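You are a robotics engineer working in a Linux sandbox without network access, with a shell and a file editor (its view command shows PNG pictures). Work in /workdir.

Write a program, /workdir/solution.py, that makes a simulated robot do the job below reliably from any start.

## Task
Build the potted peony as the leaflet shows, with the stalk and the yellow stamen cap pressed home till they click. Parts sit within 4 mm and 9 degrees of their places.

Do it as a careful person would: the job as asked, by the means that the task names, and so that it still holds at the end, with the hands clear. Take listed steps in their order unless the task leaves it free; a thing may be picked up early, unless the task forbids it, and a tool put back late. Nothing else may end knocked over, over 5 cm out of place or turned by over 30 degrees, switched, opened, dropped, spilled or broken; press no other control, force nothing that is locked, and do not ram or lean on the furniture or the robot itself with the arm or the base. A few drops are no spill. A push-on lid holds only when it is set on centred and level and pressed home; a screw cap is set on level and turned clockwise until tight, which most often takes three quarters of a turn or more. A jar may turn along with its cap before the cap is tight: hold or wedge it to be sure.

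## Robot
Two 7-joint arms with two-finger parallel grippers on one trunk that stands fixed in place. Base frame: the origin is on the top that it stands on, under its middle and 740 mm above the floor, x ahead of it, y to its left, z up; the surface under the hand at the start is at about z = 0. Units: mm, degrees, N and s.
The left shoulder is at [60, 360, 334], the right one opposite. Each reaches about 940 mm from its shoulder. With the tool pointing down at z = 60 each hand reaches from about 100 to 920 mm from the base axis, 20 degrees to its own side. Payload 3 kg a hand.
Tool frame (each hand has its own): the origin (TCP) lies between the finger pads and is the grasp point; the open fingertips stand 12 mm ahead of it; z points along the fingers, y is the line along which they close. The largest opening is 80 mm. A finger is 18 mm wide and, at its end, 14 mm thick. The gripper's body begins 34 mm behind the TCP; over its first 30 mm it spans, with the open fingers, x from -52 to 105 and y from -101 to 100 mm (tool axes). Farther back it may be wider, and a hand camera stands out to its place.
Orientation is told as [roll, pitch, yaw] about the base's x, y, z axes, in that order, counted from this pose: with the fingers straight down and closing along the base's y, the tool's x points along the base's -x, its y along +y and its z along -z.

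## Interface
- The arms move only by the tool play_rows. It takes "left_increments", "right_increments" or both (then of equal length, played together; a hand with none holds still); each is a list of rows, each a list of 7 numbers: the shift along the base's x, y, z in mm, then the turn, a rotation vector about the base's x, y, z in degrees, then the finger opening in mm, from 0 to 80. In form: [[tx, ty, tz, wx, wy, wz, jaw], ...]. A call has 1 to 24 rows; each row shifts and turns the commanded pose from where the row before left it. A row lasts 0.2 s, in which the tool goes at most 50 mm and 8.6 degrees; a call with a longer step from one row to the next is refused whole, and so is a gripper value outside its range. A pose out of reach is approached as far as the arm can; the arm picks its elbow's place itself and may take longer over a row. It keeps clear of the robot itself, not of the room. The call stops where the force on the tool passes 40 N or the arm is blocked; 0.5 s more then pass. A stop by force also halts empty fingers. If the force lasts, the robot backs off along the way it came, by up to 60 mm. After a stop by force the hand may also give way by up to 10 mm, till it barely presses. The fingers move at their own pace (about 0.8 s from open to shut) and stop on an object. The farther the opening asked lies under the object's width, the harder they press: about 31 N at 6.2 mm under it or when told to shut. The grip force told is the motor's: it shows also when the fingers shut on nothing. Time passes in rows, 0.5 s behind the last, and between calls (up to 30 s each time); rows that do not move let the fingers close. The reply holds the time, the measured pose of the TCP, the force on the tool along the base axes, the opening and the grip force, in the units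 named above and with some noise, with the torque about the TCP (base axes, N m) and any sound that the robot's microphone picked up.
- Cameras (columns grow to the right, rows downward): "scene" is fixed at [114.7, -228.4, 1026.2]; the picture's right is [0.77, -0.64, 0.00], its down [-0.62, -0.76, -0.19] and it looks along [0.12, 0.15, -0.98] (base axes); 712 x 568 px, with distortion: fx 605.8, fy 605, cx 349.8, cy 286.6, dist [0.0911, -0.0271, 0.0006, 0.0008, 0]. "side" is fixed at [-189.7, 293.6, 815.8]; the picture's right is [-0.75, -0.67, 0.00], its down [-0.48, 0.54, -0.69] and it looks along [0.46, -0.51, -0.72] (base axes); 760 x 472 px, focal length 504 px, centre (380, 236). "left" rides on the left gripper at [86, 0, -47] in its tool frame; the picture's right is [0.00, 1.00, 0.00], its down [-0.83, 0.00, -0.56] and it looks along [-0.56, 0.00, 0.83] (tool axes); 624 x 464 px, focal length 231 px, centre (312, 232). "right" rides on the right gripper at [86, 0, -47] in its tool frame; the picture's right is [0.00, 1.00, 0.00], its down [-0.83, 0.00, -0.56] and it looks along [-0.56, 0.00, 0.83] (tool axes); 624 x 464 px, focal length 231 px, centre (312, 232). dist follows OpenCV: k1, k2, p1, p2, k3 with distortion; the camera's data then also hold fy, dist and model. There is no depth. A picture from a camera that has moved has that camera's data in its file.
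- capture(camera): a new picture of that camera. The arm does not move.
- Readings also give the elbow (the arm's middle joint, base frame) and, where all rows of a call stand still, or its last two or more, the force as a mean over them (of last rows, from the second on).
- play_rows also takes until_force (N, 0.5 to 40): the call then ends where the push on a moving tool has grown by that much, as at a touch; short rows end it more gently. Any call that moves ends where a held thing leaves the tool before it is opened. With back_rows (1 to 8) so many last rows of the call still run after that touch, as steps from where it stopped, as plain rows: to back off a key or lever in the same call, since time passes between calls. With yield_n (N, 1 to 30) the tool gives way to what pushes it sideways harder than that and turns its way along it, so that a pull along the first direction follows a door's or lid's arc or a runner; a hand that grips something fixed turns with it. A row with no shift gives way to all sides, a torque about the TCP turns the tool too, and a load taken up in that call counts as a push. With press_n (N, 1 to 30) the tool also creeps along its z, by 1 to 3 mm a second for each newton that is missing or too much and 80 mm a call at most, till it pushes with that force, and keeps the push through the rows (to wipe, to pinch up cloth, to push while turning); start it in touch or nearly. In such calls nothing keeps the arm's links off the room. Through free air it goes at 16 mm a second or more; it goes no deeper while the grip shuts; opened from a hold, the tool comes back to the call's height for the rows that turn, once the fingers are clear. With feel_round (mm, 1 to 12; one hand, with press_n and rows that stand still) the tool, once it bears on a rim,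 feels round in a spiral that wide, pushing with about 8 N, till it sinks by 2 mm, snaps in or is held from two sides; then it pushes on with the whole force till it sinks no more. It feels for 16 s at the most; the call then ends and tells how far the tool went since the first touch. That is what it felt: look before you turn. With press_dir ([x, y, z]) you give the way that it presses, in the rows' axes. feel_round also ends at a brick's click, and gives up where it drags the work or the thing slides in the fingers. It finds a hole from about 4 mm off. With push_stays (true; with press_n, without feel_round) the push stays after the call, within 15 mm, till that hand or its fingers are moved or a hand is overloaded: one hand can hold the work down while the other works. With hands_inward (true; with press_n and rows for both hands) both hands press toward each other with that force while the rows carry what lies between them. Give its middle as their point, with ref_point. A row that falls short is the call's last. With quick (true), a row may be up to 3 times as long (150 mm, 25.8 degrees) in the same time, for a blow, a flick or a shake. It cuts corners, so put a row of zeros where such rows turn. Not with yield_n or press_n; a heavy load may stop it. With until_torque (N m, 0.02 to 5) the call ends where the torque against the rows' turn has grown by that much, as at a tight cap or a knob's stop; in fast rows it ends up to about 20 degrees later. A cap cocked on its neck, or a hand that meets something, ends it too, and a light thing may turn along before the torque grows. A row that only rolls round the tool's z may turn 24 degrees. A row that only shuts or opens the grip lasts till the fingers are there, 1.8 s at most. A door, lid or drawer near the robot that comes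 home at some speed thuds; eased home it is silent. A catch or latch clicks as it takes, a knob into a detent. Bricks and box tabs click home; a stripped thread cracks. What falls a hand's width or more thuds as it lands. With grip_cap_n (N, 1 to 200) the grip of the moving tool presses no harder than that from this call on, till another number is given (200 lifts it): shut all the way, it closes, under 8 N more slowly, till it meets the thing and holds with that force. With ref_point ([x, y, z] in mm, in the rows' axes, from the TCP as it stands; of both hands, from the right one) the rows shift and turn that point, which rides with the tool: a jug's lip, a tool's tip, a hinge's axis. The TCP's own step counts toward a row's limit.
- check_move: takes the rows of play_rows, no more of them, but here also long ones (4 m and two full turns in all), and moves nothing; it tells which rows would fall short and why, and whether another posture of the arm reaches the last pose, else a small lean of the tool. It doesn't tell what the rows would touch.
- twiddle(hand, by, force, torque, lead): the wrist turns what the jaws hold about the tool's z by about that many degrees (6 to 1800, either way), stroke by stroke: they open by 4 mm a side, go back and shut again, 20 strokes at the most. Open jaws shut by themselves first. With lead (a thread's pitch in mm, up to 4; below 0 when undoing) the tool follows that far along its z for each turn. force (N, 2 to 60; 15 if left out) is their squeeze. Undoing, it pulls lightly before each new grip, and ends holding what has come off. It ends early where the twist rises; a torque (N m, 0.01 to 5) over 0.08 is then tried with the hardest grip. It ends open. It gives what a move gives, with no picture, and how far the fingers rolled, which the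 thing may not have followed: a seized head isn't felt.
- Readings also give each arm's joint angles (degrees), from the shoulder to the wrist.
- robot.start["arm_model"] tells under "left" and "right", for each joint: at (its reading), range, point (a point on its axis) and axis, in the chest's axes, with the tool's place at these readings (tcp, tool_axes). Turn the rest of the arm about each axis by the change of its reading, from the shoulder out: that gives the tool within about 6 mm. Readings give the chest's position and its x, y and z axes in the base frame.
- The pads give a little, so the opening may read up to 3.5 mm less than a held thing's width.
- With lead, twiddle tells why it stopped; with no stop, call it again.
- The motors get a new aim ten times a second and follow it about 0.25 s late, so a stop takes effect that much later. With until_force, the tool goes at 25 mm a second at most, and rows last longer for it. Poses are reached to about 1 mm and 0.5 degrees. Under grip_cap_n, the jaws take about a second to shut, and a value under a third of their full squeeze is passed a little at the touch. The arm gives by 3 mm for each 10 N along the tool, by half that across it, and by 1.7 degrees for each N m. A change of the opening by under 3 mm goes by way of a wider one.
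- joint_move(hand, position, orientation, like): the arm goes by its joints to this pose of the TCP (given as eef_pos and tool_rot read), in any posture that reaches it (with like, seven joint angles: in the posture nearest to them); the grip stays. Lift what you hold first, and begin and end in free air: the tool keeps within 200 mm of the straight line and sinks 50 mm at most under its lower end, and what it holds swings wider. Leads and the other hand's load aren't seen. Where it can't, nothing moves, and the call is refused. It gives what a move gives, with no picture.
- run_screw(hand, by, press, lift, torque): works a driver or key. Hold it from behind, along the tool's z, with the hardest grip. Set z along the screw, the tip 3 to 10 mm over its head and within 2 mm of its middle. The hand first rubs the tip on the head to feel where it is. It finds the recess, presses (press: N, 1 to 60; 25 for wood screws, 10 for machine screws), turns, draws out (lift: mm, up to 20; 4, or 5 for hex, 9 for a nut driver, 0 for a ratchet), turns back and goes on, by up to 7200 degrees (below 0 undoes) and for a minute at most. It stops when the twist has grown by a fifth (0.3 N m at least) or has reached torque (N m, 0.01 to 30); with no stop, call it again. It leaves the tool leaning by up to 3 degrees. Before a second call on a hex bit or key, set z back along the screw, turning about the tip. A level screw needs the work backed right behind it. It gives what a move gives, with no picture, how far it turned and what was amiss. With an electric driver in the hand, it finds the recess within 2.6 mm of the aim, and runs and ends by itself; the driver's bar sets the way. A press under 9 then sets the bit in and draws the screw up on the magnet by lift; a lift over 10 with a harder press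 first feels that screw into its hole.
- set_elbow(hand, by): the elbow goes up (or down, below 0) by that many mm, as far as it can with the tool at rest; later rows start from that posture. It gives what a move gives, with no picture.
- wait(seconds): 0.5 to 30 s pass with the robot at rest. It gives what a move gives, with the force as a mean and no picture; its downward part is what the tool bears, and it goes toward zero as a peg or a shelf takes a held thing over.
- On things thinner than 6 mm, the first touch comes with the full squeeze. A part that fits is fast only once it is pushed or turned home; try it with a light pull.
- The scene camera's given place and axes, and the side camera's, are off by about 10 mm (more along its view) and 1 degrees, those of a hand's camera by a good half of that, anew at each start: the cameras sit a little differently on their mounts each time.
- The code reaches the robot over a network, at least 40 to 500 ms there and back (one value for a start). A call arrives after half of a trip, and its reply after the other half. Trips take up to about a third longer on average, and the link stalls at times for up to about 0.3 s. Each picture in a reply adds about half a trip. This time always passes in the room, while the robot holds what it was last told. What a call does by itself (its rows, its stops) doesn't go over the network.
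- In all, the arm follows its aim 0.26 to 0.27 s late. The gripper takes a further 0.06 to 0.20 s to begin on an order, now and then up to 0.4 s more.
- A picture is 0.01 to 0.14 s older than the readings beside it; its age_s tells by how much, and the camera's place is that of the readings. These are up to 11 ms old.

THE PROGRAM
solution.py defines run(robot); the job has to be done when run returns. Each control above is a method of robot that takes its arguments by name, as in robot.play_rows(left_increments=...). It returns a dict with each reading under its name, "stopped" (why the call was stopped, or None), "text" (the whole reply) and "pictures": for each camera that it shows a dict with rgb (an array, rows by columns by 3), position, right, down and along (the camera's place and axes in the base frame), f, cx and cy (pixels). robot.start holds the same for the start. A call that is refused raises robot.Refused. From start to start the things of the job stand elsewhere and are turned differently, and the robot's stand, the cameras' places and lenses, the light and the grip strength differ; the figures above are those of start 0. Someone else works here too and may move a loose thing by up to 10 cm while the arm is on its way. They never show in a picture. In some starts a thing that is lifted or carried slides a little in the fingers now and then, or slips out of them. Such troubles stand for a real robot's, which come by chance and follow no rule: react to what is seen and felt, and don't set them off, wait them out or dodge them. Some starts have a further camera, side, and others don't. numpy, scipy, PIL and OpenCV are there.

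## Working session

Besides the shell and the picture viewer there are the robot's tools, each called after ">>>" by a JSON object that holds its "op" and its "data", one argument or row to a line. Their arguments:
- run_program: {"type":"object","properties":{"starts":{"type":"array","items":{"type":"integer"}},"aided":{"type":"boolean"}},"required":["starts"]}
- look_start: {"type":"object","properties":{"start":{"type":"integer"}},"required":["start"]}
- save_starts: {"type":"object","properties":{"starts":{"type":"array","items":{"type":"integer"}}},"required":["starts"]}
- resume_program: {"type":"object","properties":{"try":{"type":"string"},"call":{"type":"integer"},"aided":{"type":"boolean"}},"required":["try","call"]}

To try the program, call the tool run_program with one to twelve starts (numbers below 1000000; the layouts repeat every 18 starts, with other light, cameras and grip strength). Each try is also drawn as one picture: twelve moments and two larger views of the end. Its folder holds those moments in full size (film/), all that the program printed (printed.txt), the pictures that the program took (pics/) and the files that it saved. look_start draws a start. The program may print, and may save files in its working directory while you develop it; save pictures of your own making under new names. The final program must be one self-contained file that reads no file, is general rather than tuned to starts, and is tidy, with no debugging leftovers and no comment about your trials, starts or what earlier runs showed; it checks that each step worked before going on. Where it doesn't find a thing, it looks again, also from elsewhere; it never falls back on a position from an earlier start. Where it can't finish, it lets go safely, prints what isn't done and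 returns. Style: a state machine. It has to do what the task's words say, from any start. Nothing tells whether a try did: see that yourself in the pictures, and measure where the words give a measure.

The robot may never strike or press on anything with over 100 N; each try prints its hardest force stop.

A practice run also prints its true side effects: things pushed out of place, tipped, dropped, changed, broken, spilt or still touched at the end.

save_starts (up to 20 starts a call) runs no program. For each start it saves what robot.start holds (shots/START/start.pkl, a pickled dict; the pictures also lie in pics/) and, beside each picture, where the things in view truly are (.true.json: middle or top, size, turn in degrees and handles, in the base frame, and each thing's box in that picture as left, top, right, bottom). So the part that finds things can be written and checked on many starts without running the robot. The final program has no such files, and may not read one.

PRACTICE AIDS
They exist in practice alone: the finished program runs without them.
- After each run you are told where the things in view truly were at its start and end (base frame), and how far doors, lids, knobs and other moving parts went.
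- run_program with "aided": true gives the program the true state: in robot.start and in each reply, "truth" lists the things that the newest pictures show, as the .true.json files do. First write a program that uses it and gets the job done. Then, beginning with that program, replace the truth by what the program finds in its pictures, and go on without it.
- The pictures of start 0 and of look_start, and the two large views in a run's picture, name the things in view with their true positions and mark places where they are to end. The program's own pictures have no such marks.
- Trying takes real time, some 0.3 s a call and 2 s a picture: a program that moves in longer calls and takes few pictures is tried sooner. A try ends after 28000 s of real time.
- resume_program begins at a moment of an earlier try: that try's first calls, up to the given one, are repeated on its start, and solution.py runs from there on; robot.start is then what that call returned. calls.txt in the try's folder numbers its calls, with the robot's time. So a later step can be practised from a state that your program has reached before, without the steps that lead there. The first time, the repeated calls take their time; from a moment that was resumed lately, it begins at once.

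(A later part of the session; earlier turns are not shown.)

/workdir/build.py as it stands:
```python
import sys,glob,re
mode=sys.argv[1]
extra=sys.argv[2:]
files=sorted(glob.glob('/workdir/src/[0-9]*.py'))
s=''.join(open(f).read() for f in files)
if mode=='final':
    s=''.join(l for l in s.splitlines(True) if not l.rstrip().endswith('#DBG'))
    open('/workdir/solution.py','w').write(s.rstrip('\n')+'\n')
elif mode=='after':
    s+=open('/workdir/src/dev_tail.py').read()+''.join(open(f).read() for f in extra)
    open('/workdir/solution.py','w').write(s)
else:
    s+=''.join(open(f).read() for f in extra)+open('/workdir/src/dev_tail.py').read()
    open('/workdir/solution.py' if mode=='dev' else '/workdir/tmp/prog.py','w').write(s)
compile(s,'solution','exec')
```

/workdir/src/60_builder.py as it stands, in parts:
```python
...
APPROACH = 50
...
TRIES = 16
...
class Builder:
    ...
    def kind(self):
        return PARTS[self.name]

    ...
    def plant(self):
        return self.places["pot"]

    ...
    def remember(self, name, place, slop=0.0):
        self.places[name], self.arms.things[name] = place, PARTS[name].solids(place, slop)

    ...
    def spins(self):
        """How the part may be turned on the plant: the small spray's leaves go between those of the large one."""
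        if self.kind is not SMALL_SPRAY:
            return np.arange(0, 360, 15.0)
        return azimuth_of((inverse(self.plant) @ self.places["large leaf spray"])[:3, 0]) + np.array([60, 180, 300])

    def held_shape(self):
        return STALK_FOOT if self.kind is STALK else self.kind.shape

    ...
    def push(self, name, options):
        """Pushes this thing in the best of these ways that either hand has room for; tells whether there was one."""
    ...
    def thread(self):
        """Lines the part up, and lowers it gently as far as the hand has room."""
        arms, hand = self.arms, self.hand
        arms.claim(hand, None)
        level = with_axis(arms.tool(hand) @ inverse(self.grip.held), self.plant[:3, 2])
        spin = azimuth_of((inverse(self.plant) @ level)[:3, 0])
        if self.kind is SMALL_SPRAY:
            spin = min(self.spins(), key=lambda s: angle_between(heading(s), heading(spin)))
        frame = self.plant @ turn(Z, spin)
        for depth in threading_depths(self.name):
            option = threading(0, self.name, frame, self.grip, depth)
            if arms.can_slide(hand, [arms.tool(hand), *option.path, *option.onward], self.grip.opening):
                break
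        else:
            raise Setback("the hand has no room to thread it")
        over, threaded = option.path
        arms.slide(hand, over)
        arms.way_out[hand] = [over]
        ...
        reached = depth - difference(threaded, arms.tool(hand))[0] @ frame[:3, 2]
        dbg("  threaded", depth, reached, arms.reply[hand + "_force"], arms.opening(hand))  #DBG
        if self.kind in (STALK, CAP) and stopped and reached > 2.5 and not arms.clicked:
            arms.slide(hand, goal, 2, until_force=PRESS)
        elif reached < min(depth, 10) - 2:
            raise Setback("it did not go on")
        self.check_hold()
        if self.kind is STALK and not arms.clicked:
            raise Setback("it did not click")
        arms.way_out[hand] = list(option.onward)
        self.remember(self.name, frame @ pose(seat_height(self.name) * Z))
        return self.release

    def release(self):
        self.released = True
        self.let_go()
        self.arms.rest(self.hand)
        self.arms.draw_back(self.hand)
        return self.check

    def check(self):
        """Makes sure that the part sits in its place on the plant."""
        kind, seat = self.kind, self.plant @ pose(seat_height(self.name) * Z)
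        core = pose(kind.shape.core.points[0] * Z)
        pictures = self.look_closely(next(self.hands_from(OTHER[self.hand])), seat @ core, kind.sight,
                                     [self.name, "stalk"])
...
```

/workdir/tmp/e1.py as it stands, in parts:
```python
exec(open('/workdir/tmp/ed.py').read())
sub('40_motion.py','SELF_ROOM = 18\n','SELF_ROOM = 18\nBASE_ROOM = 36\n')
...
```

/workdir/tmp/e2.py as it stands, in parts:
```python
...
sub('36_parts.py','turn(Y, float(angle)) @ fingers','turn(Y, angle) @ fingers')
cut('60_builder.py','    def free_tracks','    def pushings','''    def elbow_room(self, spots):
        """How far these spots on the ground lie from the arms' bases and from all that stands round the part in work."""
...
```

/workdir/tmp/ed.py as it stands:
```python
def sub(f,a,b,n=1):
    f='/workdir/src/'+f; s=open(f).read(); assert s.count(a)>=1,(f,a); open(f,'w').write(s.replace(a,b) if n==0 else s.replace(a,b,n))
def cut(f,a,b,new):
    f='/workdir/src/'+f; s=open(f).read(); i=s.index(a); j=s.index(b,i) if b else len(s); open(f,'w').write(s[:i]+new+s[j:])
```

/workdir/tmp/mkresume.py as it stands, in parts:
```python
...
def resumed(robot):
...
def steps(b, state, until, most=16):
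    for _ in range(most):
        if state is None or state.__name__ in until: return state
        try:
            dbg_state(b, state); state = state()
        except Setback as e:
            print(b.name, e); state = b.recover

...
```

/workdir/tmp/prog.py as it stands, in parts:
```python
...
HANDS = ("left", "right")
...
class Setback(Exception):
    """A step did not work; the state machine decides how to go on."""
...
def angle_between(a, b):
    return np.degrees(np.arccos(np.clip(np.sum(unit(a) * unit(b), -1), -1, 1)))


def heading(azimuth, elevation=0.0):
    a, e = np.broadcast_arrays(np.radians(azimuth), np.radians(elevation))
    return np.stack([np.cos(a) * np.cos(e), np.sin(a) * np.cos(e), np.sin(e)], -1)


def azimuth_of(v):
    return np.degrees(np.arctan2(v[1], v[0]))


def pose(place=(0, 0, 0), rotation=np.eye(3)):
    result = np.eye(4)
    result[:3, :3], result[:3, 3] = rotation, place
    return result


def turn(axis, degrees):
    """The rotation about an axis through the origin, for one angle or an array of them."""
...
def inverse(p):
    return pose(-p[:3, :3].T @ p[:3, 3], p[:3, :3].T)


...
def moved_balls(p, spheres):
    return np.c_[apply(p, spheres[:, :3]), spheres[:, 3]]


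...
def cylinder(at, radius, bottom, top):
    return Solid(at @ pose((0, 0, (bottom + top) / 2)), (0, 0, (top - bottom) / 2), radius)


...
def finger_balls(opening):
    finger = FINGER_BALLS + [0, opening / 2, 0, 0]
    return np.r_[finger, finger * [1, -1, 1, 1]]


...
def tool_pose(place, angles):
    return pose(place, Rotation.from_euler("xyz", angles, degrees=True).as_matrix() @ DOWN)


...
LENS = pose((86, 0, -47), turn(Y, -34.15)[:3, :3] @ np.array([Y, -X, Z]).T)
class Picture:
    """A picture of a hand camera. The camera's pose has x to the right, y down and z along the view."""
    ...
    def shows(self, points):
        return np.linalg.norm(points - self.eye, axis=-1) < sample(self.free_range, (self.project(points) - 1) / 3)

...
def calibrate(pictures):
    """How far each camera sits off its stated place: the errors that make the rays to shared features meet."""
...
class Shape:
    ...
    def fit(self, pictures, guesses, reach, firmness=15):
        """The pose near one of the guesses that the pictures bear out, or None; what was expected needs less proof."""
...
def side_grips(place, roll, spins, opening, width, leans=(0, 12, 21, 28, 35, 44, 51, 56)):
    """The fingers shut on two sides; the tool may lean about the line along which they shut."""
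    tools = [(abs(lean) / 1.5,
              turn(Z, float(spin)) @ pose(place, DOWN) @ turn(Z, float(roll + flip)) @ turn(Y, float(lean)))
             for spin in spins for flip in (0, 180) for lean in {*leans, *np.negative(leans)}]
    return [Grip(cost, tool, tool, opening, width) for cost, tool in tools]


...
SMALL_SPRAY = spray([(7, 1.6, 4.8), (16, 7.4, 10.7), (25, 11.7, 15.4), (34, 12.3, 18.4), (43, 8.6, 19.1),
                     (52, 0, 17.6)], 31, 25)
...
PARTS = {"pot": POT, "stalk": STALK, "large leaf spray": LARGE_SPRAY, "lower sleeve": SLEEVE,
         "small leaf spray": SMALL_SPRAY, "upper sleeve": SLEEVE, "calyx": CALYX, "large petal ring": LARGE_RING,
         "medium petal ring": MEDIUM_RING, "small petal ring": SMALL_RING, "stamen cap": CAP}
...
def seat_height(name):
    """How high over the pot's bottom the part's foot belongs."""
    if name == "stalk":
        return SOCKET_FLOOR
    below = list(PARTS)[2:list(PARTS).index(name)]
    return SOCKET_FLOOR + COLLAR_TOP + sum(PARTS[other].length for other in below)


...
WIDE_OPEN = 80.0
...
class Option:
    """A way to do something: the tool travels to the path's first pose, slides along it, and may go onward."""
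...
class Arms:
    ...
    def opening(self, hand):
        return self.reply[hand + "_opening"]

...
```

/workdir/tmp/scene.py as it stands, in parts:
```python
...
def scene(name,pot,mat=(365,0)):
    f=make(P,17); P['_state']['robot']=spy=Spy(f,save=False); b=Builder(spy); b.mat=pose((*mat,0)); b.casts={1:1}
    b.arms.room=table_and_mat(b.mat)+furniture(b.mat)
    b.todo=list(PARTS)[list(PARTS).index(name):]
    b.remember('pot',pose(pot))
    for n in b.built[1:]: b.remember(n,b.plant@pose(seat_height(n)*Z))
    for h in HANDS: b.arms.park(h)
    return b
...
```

```bash
cd /workdir && cat src/34_outline.py | sed -n 60,185p; sed -n 1,45p src/30_camera.py; cat runs/040_start60/pics/246_left.json | tr -d ' \n'
```

```text
def leaves(margin, count, slack=0.3):
    """Leaves all round, the first along x, from points on one margin of it."""
    curve = CubicSpline(np.linspace(0, 1, len(margin)), margin)
    shares = np.linspace(0.08, 0.95, int(margin[-1][0] / 4) + 3)
    copies = [turn(Z, 360 * k / count)[:3, :3] * [1, side, 1] for k in range(count) for side in (1, -1)]
    points = np.concatenate([curve(shares) @ c.T for c in copies])
    return Outline(points, np.concatenate([unit(curve(shares, 1)) @ c.T for c in copies]),
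                   np.tile([Z, -Z], (len(points), 1, 1)), np.zeros(len(points)), np.full(len(points), slack))


def doubled(across):
    return np.stack([across[..., 0] ** 2 - across[..., 1] ** 2, 2 * across[..., 0] * across[..., 1]], -1)


def agreement(outline, pictures, poses, wide=False):
    """How well edges in the pictures run along the outline at each pose: the sum, and over how many points."""
    total, count = 0, 0
    for picture in pictures:
        _, pixels, across, shown = outline.seen(picture, poses)
        likeness = (sample(picture.wide_edges if wide else picture.edges, pixels) * doubled(across)).sum(-1)
        total, count = total + (likeness * shown).sum(1), count + shown.sum(1)
    return total, count


def best_shift(outline, pictures, guess, reach):
    """The guess shifted, within the reach along each axis, to where the outline fits best, and its merit."""
    shifts = np.stack(np.meshgrid(*[np.linspace(-r, r, 2 * int(r / 0.7) + 1) for r in reach]), -1).reshape(-1, 3)
    pivot, merits = apply(guess, outline.points[0] * Z), np.zeros(len(shifts))
    for picture in pictures:
        _, pixels, across, shown = [a[0] for a in outline.seen(picture, guess[None])]
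        if not shown.any():
            continue
        moves = np.clip(picture.project(pivot + shifts) - picture.project(pivot), -100, 100)
        corner, start = np.floor(pixels[shown].min(0)), np.floor(moves.min(0))
        spots = np.round(pixels[shown] - corner).astype(int)
        stencil = np.zeros((*(spots.max(0)[::-1] + 1), 2), np.float32)
        np.add.at(stencil, (spots[:, 1], spots[:, 0]), doubled(across[shown]))
        size = (spots.max(0) + moves.max(0) - start).astype(int) + 3
        window = cv2.warpAffine(picture.edges, np.c_[np.eye(2), -corner - start], tuple(size))
        merits += sample(cv2.matchTemplate(window, stencil, cv2.TM_CCORR), moves - start) - 0.3 * shown.sum()
    return merits.max(), shifted(guess, shifts[merits.argmax()])


def turned_about(p, pivot, rotations):
    """The pose turned about a point on its z, by each of the rotations in its own axes."""
    return p @ pose(pivot * Z) @ rotations @ pose(-pivot * Z)


def leanings(most, step):
    """Rotations that lean z in all directions, by up to so many degrees."""
    return np.array([pose()] + [turn(heading(azimuth), float(step * k)) for k in range(1, int(most / step) + 1)
                                for azimuth in np.arange(6 * k) * 60 / k])


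def refine(outline, pictures, guess, firmness):
    """The pose that lays the outline on the nearest edges; its axis stays within about so many degrees."""
    found, steps = guess, np.arange(-5, 5.1, 0.5)
    for width in 2.5, 2, 1.5, 1.2, 1, 1, 1:
        pivot = apply(found, outline.points[0] * Z)
        axis = np.outer(found[:3, 2], found[:3, 2])
        terms = [np.eye(3, 6) * 0.3, np.c_[np.zeros((3, 3)), (np.eye(3) - axis) * 57 / firmness + 5 * axis]]
        misses = [np.zeros(3), np.cross(found[:3, 2], guess[:3, 2]) * 57 / firmness]
        for picture in pictures:
            points, pixels, across, shown = [a[0] for a in outline.seen(picture, found[None])]
            points, pixels, across = points[shown], pixels[shown], across[shown]
            lines = pixels[:, None] + steps[:, None] * across[:, None]
            dx, dy = [sample(slope, lines) * across[:, None, [k]] for k, slope in enumerate(picture.slopes)]
            strength = np.linalg.norm(dx + dy, axis=-1)
            before, peak, after = strength[:, :-2], strength[:, 1:-1], strength[:, 2:]
            offsets = steps[1:-1] + 0.25 * (after - before) / np.maximum(2 * peak - before - after, 1e-6)
            rates = np.stack([((picture.project(points + 0.01 * way) - pixels) * across).sum(1) * 100
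                              for way in np.eye(3)], 1)
            slack = np.hypot(outline.slack[shown] * np.linalg.norm(rates, axis=1), 0.3)[:, None]
            trust = ((peak >= before) & (peak > after)) * peak ** 2 / (peak ** 2 + FAINT ** 2) \
                * np.exp(-0.5 * (offsets / (2 * width * slack)) ** 2)
            pick = np.arange(len(points)), trust.argmax(1)
            weights = np.sqrt(trust[pick]) / slack[:, 0] / 3
            terms.append(np.c_[rates, np.cross(points - pivot, rates)] * weights[:, None])
            misses.append(offsets[pick] * weights)
        step = np.linalg.lstsq(np.concatenate(terms), np.concatenate(misses), rcond=None)[0]
        found = pose(pivot + step[:3], Rotation.from_rotvec(step[3:]).as_matrix()) @ pose(-pivot) @ found
    return found


@dataclass(eq=False)
class Shape:
    """What a thing is known by in a picture: a small core, and all its edges, which repeat so often round its axis."""
    core: Outline
    whole: Outline
    folds: int = 0

    def swing(self, pictures, guess):
        """The guess leant and spun about its core to where the far edges fit best."""
        spins = turn(Z, np.arange(0, 360 / self.folds, 3.0) if self.folds else np.zeros(1))
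        rotations = (leanings(12, 3)[:, None] @ spins).reshape(-1, 4, 4)
        poses = turned_about(guess, self.core.points[0, 2], rotations)
        total, count = agreement(self.whole, pictures, poses, wide=True)
        return poses[np.argmax(total - 0.2 * count)]

    def merit(self, pictures, place):
        total, count = agreement(self.whole, pictures, place[None])
        return total[0] - 0.3 * count[0]

    def fit(self, pictures, guesses, reach, firmness=15):
        """The pose near one of the guesses that the pictures bear out, or None; what was expected needs less proof."""
        placed = sorted((best_shift(self.core, pictures, guess, reach) for guess in guesses), key=lambda p: -p[0])
        poses = [refine(self.core, pictures, p, min(firmness, 5)) for _, p in placed[:4]]
        if self.whole is not self.core:
            poses = [refine(self.whole, pictures, self.swing(pictures, p), firmness) for p in poses]
        best = max(poses, key=lambda p: self.merit(pictures, p))
        total, count = np.array([agreement(self.core, [picture], best[None]) for picture in pictures])[..., 0].T
        surprise = np.linalg.norm(apply(best - guesses[0], self.core.points[0] * Z) * [1, 1, 0.5])
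        need = count * (0.38 if len(guesses) == 1 and surprise < 3.2 else 0.5)
        dbg_fit(self, pictures, poses, best, total, count)  #DBG
        return best if (total >= 0.8 * need).all() and total.sum() > need.sum() and count.min() >= 20 else None

    def still_at(self, picture, place):
        """Whether the picture gives no cause to doubt that the thing is at this place."""
        nearest = best_shift(self.whole, [picture], place, (2, 2, 0))[1]
        total, count = agreement(self.whole, [picture], nearest[None])
        dbg("  still at", total / np.maximum(count, 1), count, nearest[:3, 3] - place[:3, 3])  #DBG
        return count[0] < 25 or total[0] > 0.3 * count[0]


# ---------------------------------------------------------------------------------------------------- hand cameras

PALM_ROWS = 28
FAINT = 0.035
LENS = pose((86, 0, -47), turn(Y, -34.15)[:3, :3] @ np.array([Y, -X, Z]).T)


class Picture:
    """A picture of a hand camera. The camera's pose has x to the right, y down and z along the view."""

    def __init__(self, hand, data, mount_error, tool, blockers):
        self.hand, self.rgb, self.focal, self.tool, self.blockers = hand, data["rgb"], data["f"], tool, blockers
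        self.centre = np.array([data["cx"], data["cy"]]) - 0.5
        self.camera = tool @ LENS @ mount_error

    @property
    def eye(self):
        return self.camera[:3, 3]

    def project(self, points):
        local = apply(inverse(self.camera), points)
        return local[..., :2] / np.maximum(local[..., 2:], 1e-3) * self.focal + self.centre

    def rays(self, pixels):
        return np.c_[(pixels - self.centre) / self.focal, np.ones(len(pixels))]

    @cached_property
    def free_range(self):
        """How far the view is free of the robot, at every third pixel."""
        rows, columns = np.mgrid[1:self.rgb.shape[0]:3, 1:self.rgb.shape[1]:3]
        rays = unit(self.rays(np.c_[columns.ravel(), rows.ravel()])) @ self.camera[:3, :3].T
        ranges = free_ranges(self.eye, rays, self.blockers).reshape(rows.shape).astype(np.float32)
        ranges[rows > self.rgb.shape[0] - PALM_ROWS] = 0
        ranges[[0, -1]] = ranges[:, [0, -1]] = 0
        return cv2.erode(ranges, np.ones((2, 2)))

    def shows(self, points):
        return np.linalg.norm(points - self.eye, axis=-1) < sample(self.free_range, (self.project(points) - 1) / 3)

    def chroma(self):
        """The logarithms of red and of blue over green."""
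        logs = np.log(cv2.GaussianBlur(self.rgb.astype(np.float32), (0, 0), 0.8) + 6)
        return logs[..., [0, 2]] - logs[..., [1]]

    @cached_property
{"position":[466.6,203.9,392.7],"right":[-0.9898,0.0582,0.1301],"down":[-0.0317,0.8003,-0.5988],"along":[-0.139,-0.5968,-0.7902],"f":230.8,"cx":312.0,"cy":232.0,"age_s":0.034}
```

```bash
cd /workdir && cat > tmp/t_stag.py <<'E'
import json,sys
exec(open('/workdir/tmp/lib.py').read())
dbg=dbg_fit=lambda *a:None
def load(run):
    out=[]
    for f in sorted(glob.glob(run+'/pics/*_[lr]*.png')):
        n=int(f.split('/')[-1][:3])
        if not n: continue
        j=json.load(open(f[:-3]+'json')); j['rgb']=np.ascontiguousarray(cv2.imread(f)[:,:,::-1])
        R=Rotation.from_matrix(np.array([j['right'],j['down'],j['along']]).T).as_matrix()
        tool=pose(j['position'],R)@inverse(LENS)
        p=Picture('left' if 'left' in f else 'right',j,pose(),tool,moved_balls(tool,finger_balls(80.))); p.n=n; out.append(p)
    err=calibrate(out[:18])
    for p in out: p.camera=p.tool@LENS@err[p.hand]
    return out
if __name__=='__main__':
  for s,pot in [a for a in ((56,(345,0,8)),(60,(448,93,8)),(70,(377,-3,8))) if str(a[0]) in sys.argv]:
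    P=load('/workdir/runs/040_start%d'%s)[26:]
    for a,b in zip(P,P[1:]):
        if a.hand!=b.hand or b.n-a.n>10: continue
        r=[]
        for name in 'large leaf spray','small leaf spray':
            seat=pose(pot)@pose(seat_height(name)*Z)
            ok=all(p.shows(seat[None,:3,3]).all() and np.linalg.norm(p.eye-seat[:3,3])<300 for p in (a,b))
            f=PARTS[name].shape.fit([a,b],[seat],(4,4,8)) if ok else None
            r.append(None if f is None else round(azimuth_of(f[:3,0])%120))
        if any(x is not None for x in r): print(s,a.n,b.n,r,end=' | ')
    print()
E
export OMP_NUM_THREADS=1; python3 tmp/t_stag.py 56 70 & python3 tmp/t_stag.py 60 > tmp/o60; wait; cat tmp/o60
```

```text
56 239 245 [30, None] | 56 294 300 [30, None] | 56 346 350 [30, 104] | 56 403 407 [None, 105] | 
70 248 253 [34, None] | 70 384 390 [None, 79] | 70 418 422 [None, 79] | 
60 213 220 [61, None] | 60 265 269 [61, None] | 60 321 325 [None, 28] | 60 379 383 [None, 28] | 
```

```bash
cd /workdir && diff runs/028_start58/solution.py runs/030_start48/solution.py | cut -c1-170 | grep '^[<>]' | head -120
```

```text
> SHIRTS = np.array([(-28, 318, 0), (205, 520, 41)])
<                          box(mat, (-15, 298, 0), (195, 540, 50))]
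>                          box(mat, *SHIRTS)]
> def level_under(mat, points):
>     """About how high a part that lies at these points has its foot: on the mat or the table, or on the shirts."""
>     on_shirts = (np.abs(apply(inverse(mat), points) - SHIRTS.mean(0)) < np.ptp(SHIRTS, axis=0) / 2)[..., :2].all(-1)
>     return np.where(on_shirts, SHIRTS[1, 2], MAT_TOP / 2)
> 
> 
> GIVE = np.array([0.15, 0.15, 0.4])
>         force = np.array(self.reply[hand + "_force"])
>         if np.linalg.norm(force) > BUMP:
>             # A part that has swung between the fingers bears on the ground: the hand gives way.
>             dbg("  gives way", force)  #DBG
>             self.slide(hand, shifted(self.tool(hand), np.clip(force * GIVE, -8, 8)), 2)
> def ground_grid(mat):
>     """A fine grid of the places where a part may have its foot."""
>     grid = table_grid(MAP_STEP, 0)
>     return grid + level_under(mat, grid)[..., None] * Z
> 
> 
< def colour_maps(pictures, casts, height, screens):
<     """The table from above, in a plane at this height: how much of each colour each place has in most pictures."""
<     grid, shares = table_grid(MAP_STEP, height), {colour: [] for colour in COLOURS}
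> def colour_maps(pictures, casts, grid, screens):
>     """The table from above: how much of each colour each place of the grid has in most pictures."""
>     shares = {colour: [] for colour in COLOURS}
< def spot(kind, maps, taken):
<     """Where, outside of the solids, the part's footprint stands out best: its pose on the table, or None."""
<     grid, share = table_grid(MAP_STEP, 20), maps[kind.colour].copy()
> def spot(kind, maps, ground, taken):
>     """Where, outside of the solids, the part's footprint stands out best: its pose on the ground, or None."""
>     share = maps[kind.colour].copy()
<     share[marked] *= Solids(taken).clearances(grid[marked][:, None], 0.0) > 1
>     share[marked] *= Solids(taken).clearances(ground[marked][:, None] + 16 * Z, 0.0) > 1
<             place = grid[np.unravel_index(score.argmax(), score.shape)]
<             best = score.max(), pose((*place[:2], MAT_TOP / 2)) @ turn(Z, spin)
>             best = score.max(), pose(ground[np.unravel_index(score.argmax(), score.shape)]) @ turn(Z, spin)
< def resting_poses(kind, place):
<     """Guesses at how a part seen there may rest: upright, leaning, or on its side."""
<     x, y, _ = kind.middle(place)
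> def resting_poses(kind, place, foot):
>     """Guesses at how a part that was seen over this foot may rest: upright, leaning, or on its side."""
<         return [place] + [on_its_side(kind, (x, y, 10), azimuth_of(-place[:3, 2]))] * int(lies(place))
<     upright = turned_about(pose((x, y, MAT_TOP / 2)), kind.shape.core.points[0, 2], leanings(12 if kind is POT else 48, 12))
<     return list(upright) + [on_its_side(kind, (x, y, 12), azimuth) for azimuth in range(0, 360, 15)] * kind.rolls
>         return [place] + [on_its_side(kind, foot + 6 * Z, azimuth_of(-place[:3, 2]))] * int(lies(place))
>     upright = turned_about(pose(foot), kind.shape.core.points[0, 2], leanings(12 if kind is POT else 48, 12))
>     return list(upright) + [on_its_side(kind, foot + 8 * Z, azimuth) for azimuth in range(0, 360, 15)] * kind.rolls
< def locate(kind, pictures, place):
<     """How the part that was seen at about this place lies in two close pictures, or None."""
<     sides = [(kind.shape, resting_poses(kind, place))]
> def locate(kind, pictures, place, foot):
>     """How the part that was seen at about this place, over this foot, lies in two close pictures, or None."""
>     sides = [(kind.shape, resting_poses(kind, place, foot))]
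<         sides.append((kind.underside, pose((*kind.middle(place)[:2], kind.height + 3), DOWN) @ leanings(24, 12)))
>         sides.append((kind.underside, pose(foot + (kind.height - 1) * Z, DOWN) @ leanings(24, 12)))
<         maps = {}
>         maps, ground = {}, ground_grid(self.mat)
<             height = 68 if kind is POT else 10 if kind is STALK else 28 if kind.colour in ("pale", "pink") else 18
>             height = 64 if kind is POT else 6 if kind is STALK else 24 if kind.colour in ("pale", "pink") else 14
<                 maps[height] = colour_maps(pictures, self.casts, height, np.concatenate([np.zeros((0, 4))] + screens))
>                 maps[height] = colour_maps(pictures, self.casts, ground + height * Z,
>                                            np.concatenate([np.zeros((0, 4))] + screens))
<             place = spot(kind, maps[height], taken)
>             place = spot(kind, maps[height], ground, taken + [box(self.mat, SHIRTS[0], SHIRTS[1] + FAR * Z)])
>             if place is None and name == self.name and self.setbacks % 3:
>                 # The shirts come last, since their printed flowers have the colours of parts.
>                 place = spot(kind, maps[height], ground, taken)
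<         height = 12 if lies(place) else kind.shape.core.points[0, 2] + MAT_TOP / 2
<         pictures = self.look_closely(self.hand, pose((*kind.middle(place)[:2], height)), (52, 63), [self.name])
<         found = locate(kind, pictures, place)
>         foot = kind.middle(place) * [1, 1, 0] + level_under(self.mat, kind.middle(place)) * Z
>         height = 8 if lies(place) else kind.shape.core.points[0, 2]
>         pictures = self.look_closely(self.hand, pose(foot + height * Z), (52, 63), [self.name])
>         found = locate(kind, pictures, place, foot)
```

```bash
cd /workdir && cat > tmp/t_rel.py <<'E'
exec(open('/workdir/tmp/lib.py').read())
run='/workdir/runs/030_start48/'
for n in 51,52,53,54:
    d=pickle.load(open(run+'s%03d.pkl'%n,'rb')); b=d['b']; r=d['reply']; h=b['hand']
    T=tool_pose(r[h+'_eef_pos'],r[h+'_tool_rot'])
    g=b['grip'] and b['grip']['grip']
    print(d['state'],h,r[h+'_eef_pos'],r[h+'_tool_rot'],r[h+'_opening'],r[h+'_force'],r.get('heard'),g and azimuth_of((T@inverse(g['held']))[:3,0])%120,g and g['held'][:3,3],azimuth_of(b['places']['large leaf spray'][:3,0]))
E
OMP_NUM_THREADS=1 python3 tmp/t_rel.py; sed -n 229,248p runs/030_start48/calls.txt | tr '\n' ';'; sed -n 1,129p src/dev_tail.py | cut -c1-200 | grep -v "^$" | head -75
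```

```text
aim left [234.8, -103.7, 336.1] [0.0, 0.0, -166.6] 24.3 [-0.3, 0.3, 0.0] None 73.40000000000003 [-15.5  -26.85  20.  ] 13.184896031021857
thread left [234.8, -103.7, 336.0] [0.0, -0.1, -166.6] 24.3 [-0.1, 0.3, -0.4] None 73.09715223649326 [-14.55 -26.41  20.08] 13.184896031021857
release left [235.3, -103.2, 238.0] [-0.2, -0.5, -166.6] 24.3 [0.3, -0.8, -0.2] None 73.09741682911604 [-14.55 -26.41  20.08] 13.184896031021857
check left [236.2, -104.2, 288.3] [-0.6, -0.5, -166.5] 45.4 [-0.4, -0.2, -0.8] None None None 13.184896031021857
229 463.8 s play_rows;230 466.9 s play_rows;231 467.9 s play_rows;232 469.0 s play_rows;233 473.3 s play_rows;234 474.5 s play_rows;235 475.5 s play_rows;236 477.6 s play_rows;237 480.3 s joint_move;238 482.3 s joint_move;239 484.5 s joint_move;240 485.9 s play_rows;241 487.9 s joint_move;242 488.9 s play_rows;243 489.2 s capture;244 492.3 s joint_move;245 494.4 s joint_move;246 496.3 s play_rows;247 496.6 s capture;248 501.1 s joint_move;# ---- development only
import pickle, time, os
np.set_printoptions(suppress=True, precision=2, linewidth=200)
_state = {"n": 0, "robot": None, "truth": {}}
def _fmt(a):
    if isinstance(a, (float, np.floating)): return "%.2f" % a
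    if isinstance(a, np.ndarray) and a.shape == (4, 4): return "%s z%s" % (np.round(a[:3, 3], 1), np.array2string(a[:3, 2], precision=3))
    return str(a)
def dbg(*a):
    r = _state["robot"]
    print("[%s c%s]" % (r.time if r else "", r.calls if r else ""), *[_fmt(x) for x in a], flush=True)
def dbg_picture(p):
    _state["n"] += 1
    p.number = _state["n"]
    r = _state["robot"]
    if r is None or not r.save: return
    d = {k: v for k, v in p.__dict__.items() if k != "rgb"}
    d["png"] = cv2.imencode(".png", p.rgb)[1]
    d["truth"] = r.truth
    pickle.dump(d, open("p%03d.pkl" % p.number, "wb"))
def dbg_dump(tag, **k):
    r = _state["robot"]
    if r is None or not r.save: return
    _state["d"] = _state.get("d", 0) + 1
    k["tag"] = tag
    if "pictures" in k:
        k["cameras"] = [p.camera for p in k["pictures"]]
        k["pictures"] = [p.number for p in k["pictures"]]
    k["truth"] = list(_state["truth"].values())
    pickle.dump(k, open("d%03d.pkl" % _state["d"], "wb"))
def dbg_joints(hand, goal, got, refused=False):
    if _state["robot"].save:
        open("moves.txt", "a").write(" ".join([hand, str(int(refused))] + ["%.1f" % x for x in np.r_[_state["from"], goal, got]]) + "\n")
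    if refused: dbg("refused", hand, _state["from"].round(), goal.round())
    elif np.abs(goal - got).max() > 15: dbg("joints off", hand, goal, got - goal)
class Spy:
    def __init__(s, robot, save=True):
        s.r, s.start, s.Refused, s.time, s.calls, s.truth, s.save = robot, robot.start, robot.Refused, 0, 0, robot.start.get("truth"), save
        s.keep(s.truth)
    def keep(s, truth):
        seen = {}
        for t in truth or []:
            seen.setdefault(t["name"], []).append(t)
        for n, ts in seen.items():
            for t in ts:
                key = (n, tuple(t["centre"])) if n in ("stem sleeve", "folded teal t-shirt") else n
                _state["truth"][key] = t
    def __getattr__(s, name):
        def call(**k):
            s.calls += 1
            o = getattr(s.r, name)(**k)
            s.time = o.get("time", s.time)
            if name == "capture": s.truth = o.get("truth"); s.keep(s.truth)
            if o.get("heard"): dbg("heard", o["heard"])
            if o.get("stopped") and "as much as was asked" not in o["stopped"]: dbg("STOPPED", name, o["stopped"][:70], [(o[h + "_eef_pos"], o[h + "_opening"]) for h in HANDS if h + " hand" in o["stop
            return o
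        return call
_run = run
def run(robot):
    _state["robot"] = Spy(robot)
    t = time.process_time()
    try:
        _run(_state["robot"])
    finally:
        dbg("cpu", time.process_time() - t, "pictures", _state["n"], "MB", __import__("resource").getrusage(0).ru_maxrss // 1024)
def dbg_fit(shape, pictures, poses, best, total, count):
    _state["fit"] = (total / np.maximum(count, 1), count)
    if _state["robot"] is not None:
        t, c = agreement(shape.whole, pictures, np.array(poses))
        dbg("  fit", [p.number for p in pictures], total / np.maximum(count, 1), count, (t - .3 * c).round(), best)
TRUE_NAMES = {"pot": "weighted pot", "stalk": "flower stalk", "lower sleeve": "stem sleeve", "upper sleeve": "stem sleeve"}
def dbg_state(b, state):
    _state["s"] = _state.get("s", 0) + 1
    dbg(state.__name__, (b.early + b.todo)[:1], b.hand, "s%d cpu %.0f" % (_state["s"], time.process_time()))
    plain = lambda v: {"grip": vars(v)} if isinstance(v, Grip) else {"option": vars(v)} if isinstance(v, Option) else v
```

```bash
cd /workdir && cat > tmp/e.py <<'E'
exec(open('/workdir/tmp/ed.py').read())
f='60_builder.py'
sub(f,'''    def held_shape(self):''','''    def turn_wanted(self, place):
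        """How far the part, in this pose, is from the nearest of the ways that it may be turned on the plant."""
        spin = azimuth_of((inverse(self.plant) @ place)[:3, 0])
        return (self.spins()[0] - spin + 60) % 120 - 60 if self.kind is SMALL_SPRAY else 0.0

    def held_shape(self):''')
sub(f,'''        spin = azimuth_of((inverse(self.plant) @ level)[:3, 0])
        if self.kind is SMALL_SPRAY:
            spin = min(self.spins(), key=lambda s: angle_between(heading(s), heading(spin)))
        frame = self.plant @ turn(Z, spin)
''','''        frame = self.plant @ turn(Z, azimuth_of((inverse(self.plant) @ level)[:3, 0]) + self.turn_wanted(level))
''')
sub(f,'''            raise Setback("it did not click")
        return self.next_part

''','''            raise Setback("it did not click")
        return self.stagger if abs(self.turn_wanted(found)) > 5 else self.next_part

    def stagger(self):
        """Turns the small spray, which is free to spin as it slides down, with one finger on the edge of a leaf."""
        place, options = self.places[self.name], []
        wanted, width = self.turn_wanted(place), self.kind.grips[0].width
        beside = (34, np.sign(wanted) * (WIDE_OPEN - width) / 2, 18)
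        for grip in side_grips(beside, 0, (0, 120, 240), WIDE_OPEN, width, (36, 45, 55, 65, 75)):
            near, end = place @ turn(Z, np.array([-12 * np.sign(wanted), np.clip(wanted, -35, 35)])) @ grip.taken
            options.append(Option(grip.cost, [near @ pose(-APPROACH * Z), near, end], detail=np.zeros(3)))
        if self.setbacks < TRIES / 2 and self.push(self.name, options):
            return self.check
        print(f"Not done: turning the {self.name} by {wanted:.0f} degrees")
        return self.next_part

''')
E
python3 tmp/e.py && python3 build.py lib && cat > tmp/t_st2.py <<'E'
exec(open('/workdir/tmp/scene.py').read())
P['dbg']=lambda *a:None
rng=np.random.default_rng(int(sys.argv[1]))
for pot,mat in [((264,-161,8),(315,-50)),((254,36,8),(315,50)),((448,93,8),(365,100)),((177,8,0),(365,0)),((377,-3,8),(315,0)),((297,-67,8),(365,0))]:
  out=[]
  for k in range(4):
    b=scene('small leaf spray',pot,mat); a=rng.uniform(0,120); e=rng.uniform(8,40)*rng.choice([-1,1])
    b.remember('large leaf spray',b.places['large leaf spray']@turn(Z,a))
    b.remember(b.name,b.plant@pose(seat_height(b.name)*Z)@turn(Z,a+60+e))
    t=time.time()
    try: r=b.stagger().__name__
    except Setback as s: r=str(s)
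    out.append('%s/%s/%.0fs'%(r,b.hand[0],time.time()-t))
  print(pot,*out)
E
export OMP_NUM_THREADS=1; python3 tmp/t_st2.py 1 2>&1 | tail -12 & python3 tmp/t_st2.py 2 2>&1 | tail -12 > tmp/o2; wait; cat tmp/o2; cat tmp/mkresume.py tmp/resume_tail.py | head -50
```

```text
(264, -161, 8) check/l/0s check/l/0s check/l/0s check/l/0s
(254, 36, 8) check/l/0s check/l/1s check/l/0s check/l/0s
(448, 93, 8) check/l/0s check/l/0s check/l/0s check/l/0s
(177, 8, 0) check/l/0s check/l/0s check/l/0s check/l/0s
(377, -3, 8) check/l/0s check/l/1s check/l/1s check/l/1s
(297, -67, 8) check/l/1s check/l/1s check/l/0s check/l/1s
(264, -161, 8) check/l/0s check/l/0s check/l/0s check/l/0s
(254, 36, 8) check/l/1s check/l/1s check/l/0s check/l/0s
(448, 93, 8) check/l/0s check/l/0s check/l/0s check/l/0s
(177, 8, 0) check/l/0s check/l/0s check/l/0s check/l/0s
(377, -3, 8) check/l/0s check/l/0s check/l/0s check/l/1s
(297, -67, 8) check/l/0s check/l/1s check/l/1s check/l/0s
"""mkresume.py state.pkl body.py -> solution.py"""
import sys,pickle,base64,subprocess
d=pickle.load(open(sys.argv[1],'rb'))
keep=dict(b={k:d['b'][k] for k in ('mat','places','casts','todo','early','hand') if k in d['b']},mount=d['arms']['mount_error'],start={k:v for k,v in pickle.load(open('/workdir/shots/0/start.pkl','rb')).items() if k in ('arm_model','chest position')})
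open('/workdir/tmp/resume_tail.py','w').write('''

import base64
SAVED = pickle.loads(base64.b64decode(%r))


def resumed(robot):
    _state["robot"] = robot = Spy(robot)
    robot.start = {**robot.start, **SAVED['start']}
    b = Builder(robot)
    for k, v in SAVED["b"].items(): setattr(b, k, v)
    b.arms.mount_error = SAVED["mount"]
    b.arms.room = table_and_mat(b.mat) + furniture(b.mat)
    for n, p in list(b.places.items()): b.remember(n, p, 0 if n in b.built else 5)
    return b


def steps(b, state, until, most=16):
    for _ in range(most):
        if state is None or state.__name__ in until: return state
        try:
            dbg_state(b, state); state = state()
        except Setback as e:
            print(b.name, e); state = b.recover

'''%base64.b64encode(pickle.dumps(keep))+open(sys.argv[2]).read())
subprocess.run(['python3','/workdir/build.py','after','/workdir/tmp/resume_tail.py'])


import base64
SAVED = pickle.loads(base64.b64decode(b'gASVnBEAAAAAAAB9lCiMAWKUfZQojANtYXSUjBZudW1weS5fY29yZS5tdWx0aWFycmF5lIwMX3JlY29uc3RydWN0lJOUjAVudW1weZSMB25kYXJyYXmUk5RLAIWUQwFilIeUUpQoSwFLBEsEhpRoB4wFZHR5cGWUk5SMAmY4lImIh5RSlChLA4wBPJROTk5K/////0r/////SwB0lGKJQ4AAAAAAAADwPwAAAAAAAAAAAAAAAAAAAAAAAAAAALBzQAAAAAAAAAAAAAAAAAAA8D8AAAAAAAAAAAAAAAAAAEnAAAAAAAAAAAAAAAAAAAAAAAAAAAAAAPA/AAAAAAAAAAAAAAAAAAAAAAAAAAAAAAAAAAAAAAAAAAAAAAAAAADwP5R0lGKMBnBsYWNlc5R9lCiMA3BvdJRoBmgJSwCFlGgLh5RSlChLAUsESwSGlGgTiUOAt5g+GtH/7z8nPeGYfWR7v1lo9V7ABPG8B+Ds4mSOcED0POGYfWR7P7WYPhrR/+8/qMuJtiyYBj0eMLkhag5kwFkZ515IqPA8woYZ2kOpBr3+///////vP+DaED0V1x1AAAAAAAAAAAAAAAAAAAAAAAAAAAAAAAAAAAAAAAAA8D+UdJRijAVzdGFsa5RoBmgJSwCFlGgLh5RSlChLAUsESwSGlGgTiUOASWzM5dL/7z8OAJGf+Nx6v1lo9V7ABPG8BeDs4mSOcEDb/5Cf+Nx6P0dszOXS/+8/qMuJtiyYBj0RMLkhag5kwD9lvT/IqfA8p/tdS/2oBr3+///////vP1sboqfiukVAAAAAAAAAAAAAAAAAAAAAAAAAAAAAAAAAAAAAAAAA8D+UdJRijBBsYXJnZSBsZWFmIHNwcmF5lGgGaAlLAIWUaAuHlFKUKEsBSwRLBIaUaBOJQ4CJo7YQBnfrP1MkK5j+a+C/WWj1XsAE8bwB4OziZI5wQFMkK5j+a+A/iKO2EAZ36z+oy4m2LJgGPf0vuSFqDmTAsJeF0ftJ4bzIoJrf0cAHvf7//////+8/rQ3RU3H9WEAAAAAAAAAAAAAAAAAAAAAAAAAAAAAAAAAAAAAAAADwP5R0lGKMDGxvd2VyIHNsZWV2ZZRoBmgJSwCFlGgLh5RSlChLAUsESwSGlGgTiUOAfqoQguD/7z/hpYOgbXJ2v1lo9V7ABPG8AODs4mSOcECvpYOgbXJ2P3yqEILg/+8/qMuJtiyYBj34L7khag5kwA6qcfNJtvA8TOLet6+mBr3+///////vP6wN0VNx/VxAAAAAAAAAAAAAAAAAAAAAAAAAAAAAAAAAAAAAAAAA8D+UdJRijBBzbWFsbCBsZWFmIHNwcmF5lGgGaAlLAIWUaAuHlFKUKEsBSwRLBIaUaBOJQ4DAwWsfw61cP4g2h8n8/++/WWj1XsAE8bz+3+ziZI5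wQIc2h8n8/+8/gsJrH8OtXD+oy4m2LJgGPe8vuSFqDmTA/qn8SBGXBr0mRoJxCArxvP7//////+8/1oboqbieYUAAAAAAAAAAAAAAAAAAAAAAAAAAAAAAAAAAAAAAAADwP5R0lGKMDHVwcGVyIHNsZWV2ZZRoBmgJSwCFlGgLh5RSlChLAUsESwSGlGgTiUOA+JTGsKz/7z934O74LkGCv1lo9V7ABPG8/d/s4mSOcEBd4O74LkGCP/aUxrCs/+8/qMuJtiyYBj3pL7khag5kwBs2xGpyjvA8HYE4F/+tBr3+///////vP9aG6Km4nmNAAAAAAAAAAAAAAAAAAAAAAAAAAAAAAAAAAAAAAAAA8D+UdJRijAVjYWx5eJRoBmgJSwCFlGgLh5RSlChLAUsESwSGlGgTiUOAYUb93KYd3T+0ryDBLX/sv1lo9V7ABPG8+9/s4mSOcECyryDBLX/sP19G/dymHd0/qMuJtiyYBj3gL7khag5kwJLf2TS+RQC9DOevEOLVAb3+///////vP9aG6Km4vmZAAAAAAAAAAAAAAAAAAAAAAAAAAAAAAAAAAAAAAAAA8D+UdJRijBBsYXJnZSBwZXRhbCByaW5nlGgGaAlLAIWUaAuHlFKUKEsBSwRLBIaUaBOJQ4AREWR/vf/vP5QrE3ZGT4C/WWj1XsAE8bz63+ziZI5wQHsrE3ZGT4A/DhFkf73/7z+oy4m2LJgGPdsvuSFqDmTAqsOGIHmZ8DzmjJUt+6sGvf7//////+8/1oboqbh+aEAAAAAAAAAAAAAAAAAAAAAAAAAAAAAAAAAAAAAAAADwP5R0lGKMEW1lZGl1bSBwZXRhbCByaW5nlGgGaAlLAIWUaAuHlFKUKEsBSwRLBIaUaBOJQ4C48+qZusHvvyrjyFt8Z4i/8hFaClNbvz9uprov/bRjQOwR2ep1Ooi/c6wXGmv/7z800wKeG2dXP7CdeJ/nallA/HDpst5bv79FzStZyIYAv24473hOwu+/eZLKE8fOQUAAAAAAAAAAAAAAAAAAAAAAAAAAAAAAAAAAAAAAAADwP5R0lGKMEHNtYWxsIHBldGFsIHJpbmeUaAZoCUsAhZRoC4eUUpQoSwFLBEsEhpRoE4lDgAAAAAAAAPA/AAAAAAAAAAAAAAAAAAAAAAAAAAAAAFVAAAAAAAAAAAAAAAAAAADwPwAAAAAAAAAAAAAAAABAY8AAAAAAAAAAAAAAAAAAAAAAAAAAAAAA8D8AAAAAAAAQQAAAAAAAAAAAAAAAAAAAAAAAAAAAAAAAAAAAAAAAAPA/lHSUYowKc3RhbWVuIGNhcJRoBmgJSwCFlGgLh5RSlChLAUsESwSGlGgTiUOAAAAAAAAA8D8AAAAAAAAAAAAAAAAAAAAAAAAAAAAAXEAAAAAAAAAAAAAAAAAAAPA/AAAAAAAAAAAAAAAAAABtQAAAAAAAAAAAAAAAAAAAAAAAAAAAAADwPwAAAAAAABBAAAAAAAAAAAAAAAAAAAAAAAAAAAAAAAAAAAAAAAAA8D+UdJRidYwFY2FzdHOUfZQojARsZWZ0lGgGaAlLAIWUaAuHlFKUKEsBSwKFlGgQjAJmNJSJiIeUUpQoSwNoFE5OTkr/////Sv////9LAHSUYolDCMTQjr0JiVa8lHSUYowFcmlnaHSUaAZoCUsAhZRoC4eUUpQoSwFLAoWUaHCJQwhZ9py9F+DCPJR0lGJ1jAR0b2RvlF2UKGhSaFloYGWMBWVhcmx5lF2UjARoYW5klGhpdYwFbW91bnSUfZQoaGloBmgJSwCFlGgLh5RSlChLAUsESwSGlGgTiUOAOhMMMv7/7z+HtpxQJX5Vv1r9wg/kU94+DhRNcXyUCUDv7+azOX5VP37xSKzq/+8/nwWAWnWscb8ruH+eqTIQQCL9Svp5WLq+J6gy53ascT/wNDp67P/vP3sUyJ2D5QTAAAAAAAAAAAAAAAAAAAAAAAAAAAAAAAAAAAAAAAAA8D+UdJRiaHRoBmgJSwCFlGgLh5RSlChLAUsESwSGlGgTiUOAqThHFsb/7z8ey11l2gh1v/KG6jvSAHa/iqch3qwCAcDqdXeoCuh0Pz/OuiHB/+8/tnDv73jZd784Q1a/Q64GQPx2f6IBIHY/elsDpY28dz/tjrIwvv/vP7rfqKPB8R/AAAAAAAAAAAAAAAAAAAAAAAAAAAAAAAAAAAAAAAAA8D+UdJRidYwFc3RhcnSUfZQojA5jaGVzdCBwb3NpdGlvbpRdlChHAAAAAAAAAABHv7mZmZmZmZpHQHThmZmZmZpljAlhcm1fbW9kZWyUfZQojARsZWZ0lH2UKIwCYXSUXZQoR0BAsKPXCj1xR0AxoUeuFHrhR0Af9cKPXCj2R0BXGZmZmZmaR8AEj1w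o9cKPR0BRiPXCj1wpR0BE8euFHrhSZYwFcmFuZ2WUXZQoXZQoR8BkgAAAAAAAR0BkgAAAAAAAZV2UKEfAWMAAAAAAAEdAWMAAAAAAAGVdlChHwGSAAAAAAABHQGSAAAAAAABlXZQoR0AYAAAAAAAAR0BlwAAAAAAAZV2UKEfAZIAAAAAAAEdAZIAAAAAAAGVdlChHwECAAAAAAABHQGZgAAAAAABlXZQoR8BqIAAAAAAAR0BdwAAAAAAAZWWMBXBvaW50lF2UKF2UKEdATgAAAAAAAEdAdoAAAAAAAEcAAAAAAAAAAGVdlChHQE4AAAAAAABHQHaAAAAAAABHAAAAAAAAAABlXZQoR0BhfMzMzMzNR0BzNMzMzMzNR0By0zMzMzMzZV2UKEdAaNMzMzMzM0dAb9zMzMzMzUdAcUZmZmZmZmVdlChHQH6uZmZmZmZHwAAAAAAAAABHQGvzMzMzMzNlXZQoR0B+rmZmZmZmR8AAAAAAAAAAR0Br8zMzMzMzZV2UKEdAgWQAAAAAAEfATmZmZmZmZkdAXSZmZmZmZmVljARheGlzlF2UKF2UKEcAAAAAAAAAAEcAAAAAAAAAAEe/8AAAAAAAAGVdlChHP+Gaa1Cw8nxHP+q5I6Kcd5pHAAAAAAAAAABlXZQoR7/QMSbpeNT+Rz/FUyYXwb2lR7/ufvnbItDlZV2UKEc/5PkJa7mMfkc/6CGWUr08Nke/pY4hllK9PGVdlChHv+ZqfvnbItFHP+QWHk92X9lHP9W6XjU/fO5lXZQoRz/lW1c+qzZ6Rz/n1JUYKpkxRwAAAAAAAAAAZV2UKEe/Kjbi6xxDLUc/Gjbi6xxDLUc/8AAAAAAAAGVljAZzbGlkZXOUXZQoiYmJiYmJiWWMA3RjcJRdlChHQIFkAAAAAABHwE5mZmZmZmZHQDCZmZmZmZpljAl0b29sX2F4ZXOUXZQoXZQoR7/wAAAAAAAAR786NuLrHEMtR78qNuLrHEMtZV2UKEe/Ojbi6xxDLUc/8AAAAAAAAEe/Gjbi6xxDLWVdlChHPyo24uscQy1Hvxo24uscQy1Hv/AAAAAAAABlZXWMBXJpZ2h0lH2UKGiWXZQoR8AnszMzMzMzR8BHaPXCj1wpR8AHrhR64UeuR0BjCKPXCj1xR8AB1wo9cKPXR0BSoeuFHrhSR8AqmZmZmZmaZWiYXZQoXZQoR8BkgAAAAAAAR0BkgAAAAAAAZV2UKEfAWMAAAAAAAEdAWMAAAAAAAGVdlChHwGSAAAAAAABHQGSAAAAAAABlXZQoR0AYAAAAAAAAR0BlwAAAAAAAZV2UKEfAZIAAAAAAAEdAZIAAAAAAAGVdlChHwECAAAAAAABHQGZgAAAAAABlXZQoR8BqIAAAAAAAR0BdwAAAAAAAZWVooV2UKF2UKEdATgAAAAAAAEfAdoAAAAAAAEcAAAAAAAAAAGVdlChHQE4AAAAAAABHwHaAAAAAAABHAAAAAAAAAABlXZQoR8BksAAAAAAAR8BzizMzMzMzR0BrCZmZmZmaZV2UKEfAW8zMzMzMzUfAdIZmZmZmZkdAcUTMzMzMzWVdlChHQHDZmZmZmZpHwHpZmZmZmZpHQG+pmZmZmZplXZQoR0Bw2ZmZmZmaR8B6WZmZmZmaR0BvqZmZmZmaZV2UKEdAdjTMzMzMzUfAe5zMzMzMzUdAYkmZmZmZmmVlaKpdlChdlChHAAAAAAAAAABHAAAAAAAAAABHP/AAAAAAAABlXZQoRz/KSowVTJhfRz/vUYKpkwvhRwAAAAAAAAAAZV2UKEe/5tahYeT3Zkc/wyylenhsIkc/5eXJHRTjvWVdlChHP86ufVZs9B9HP+8LDye7L+xHP6NATqSowVVlXZQoRz/uBBiTdLxqR7/MVtXPqs2fR7/RE0BOpKjBZV2UKEc/zWbPQfIS10c/7yVGCqZMMEcAAAAAAAAAAGVdlChHvxo24uscQy1HAAAAAAAAAABHv/AAAAAAAABlZWizXZQoiYmJiYmJiWVotV2UKEdAdjTMzMzMzUfAe5zMzMzMzUdARyZmZmZmZmVot12UKF2UKEe/8AAAAAAAAEe/Ojbi6xxDLUc/Gjbi6xxDLWVdlChHvzo24uscQy1HP/AAAAAAAABHAAAAAAAAAABlXZQoR78aNuLrHEMtRwAAAAAAAAAAR7/wAAAAAAAAZWV1dXV1Lg=='))


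def resumed(robot):
    _state["robot"] = robot = Spy(robot)
    robot.start = {**robot.start, **SAVED['start']}
    b = Builder(robot)
    for k, v in SAVED["b"].items(): setattr(b, k, v)
    b.arms.mount_error = SAVED["mount"]
    b.arms.room = table_and_mat(b.mat) + furniture(b.mat)
    for n, p in list(b.places.items()): b.remember(n, p, 0 if n in b.built else 5)
    return b


def steps(b, state, until, most=16):
    for _ in range(most):
```

```bash
cd /workdir && cat > tmp/body4.py <<'E'
def run(robot):
    b = resumed(robot); b.released = True
    b.arms.jaws = {h: round(b.arms.opening(h)) for h in HANDS}
    steps(b, b.check, ["next_part"])
    for k, d in enumerate((8.0, -15.0, 55.0, -25.0, 12.0)):
        b.remember("large leaf spray", b.places["large leaf spray"] @ turn(Z, d)); b.setbacks = 0; b.hand = HANDS[k % 2]
        b.arms.things["large leaf spray"] = [cylinder(b.places["large leaf spray"], 73, 0, 22)]
        print("WANT", b.turn_wanted(b.places[b.name]))
        steps(b, b.stagger, ["next_part"])
        print("LEFT", b.turn_wanted(b.places[b.name]), b.setbacks)
_d = dbg
def dbg(*a):
    if str(a[0]).strip() in ("pushed", "seat", "STOPPED", "heard", "stagger"): _d(*a)
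E
python3 tmp/mkresume.py runs/030_start48/s054.pkl tmp/body4.py
```

```text
(no output)
```

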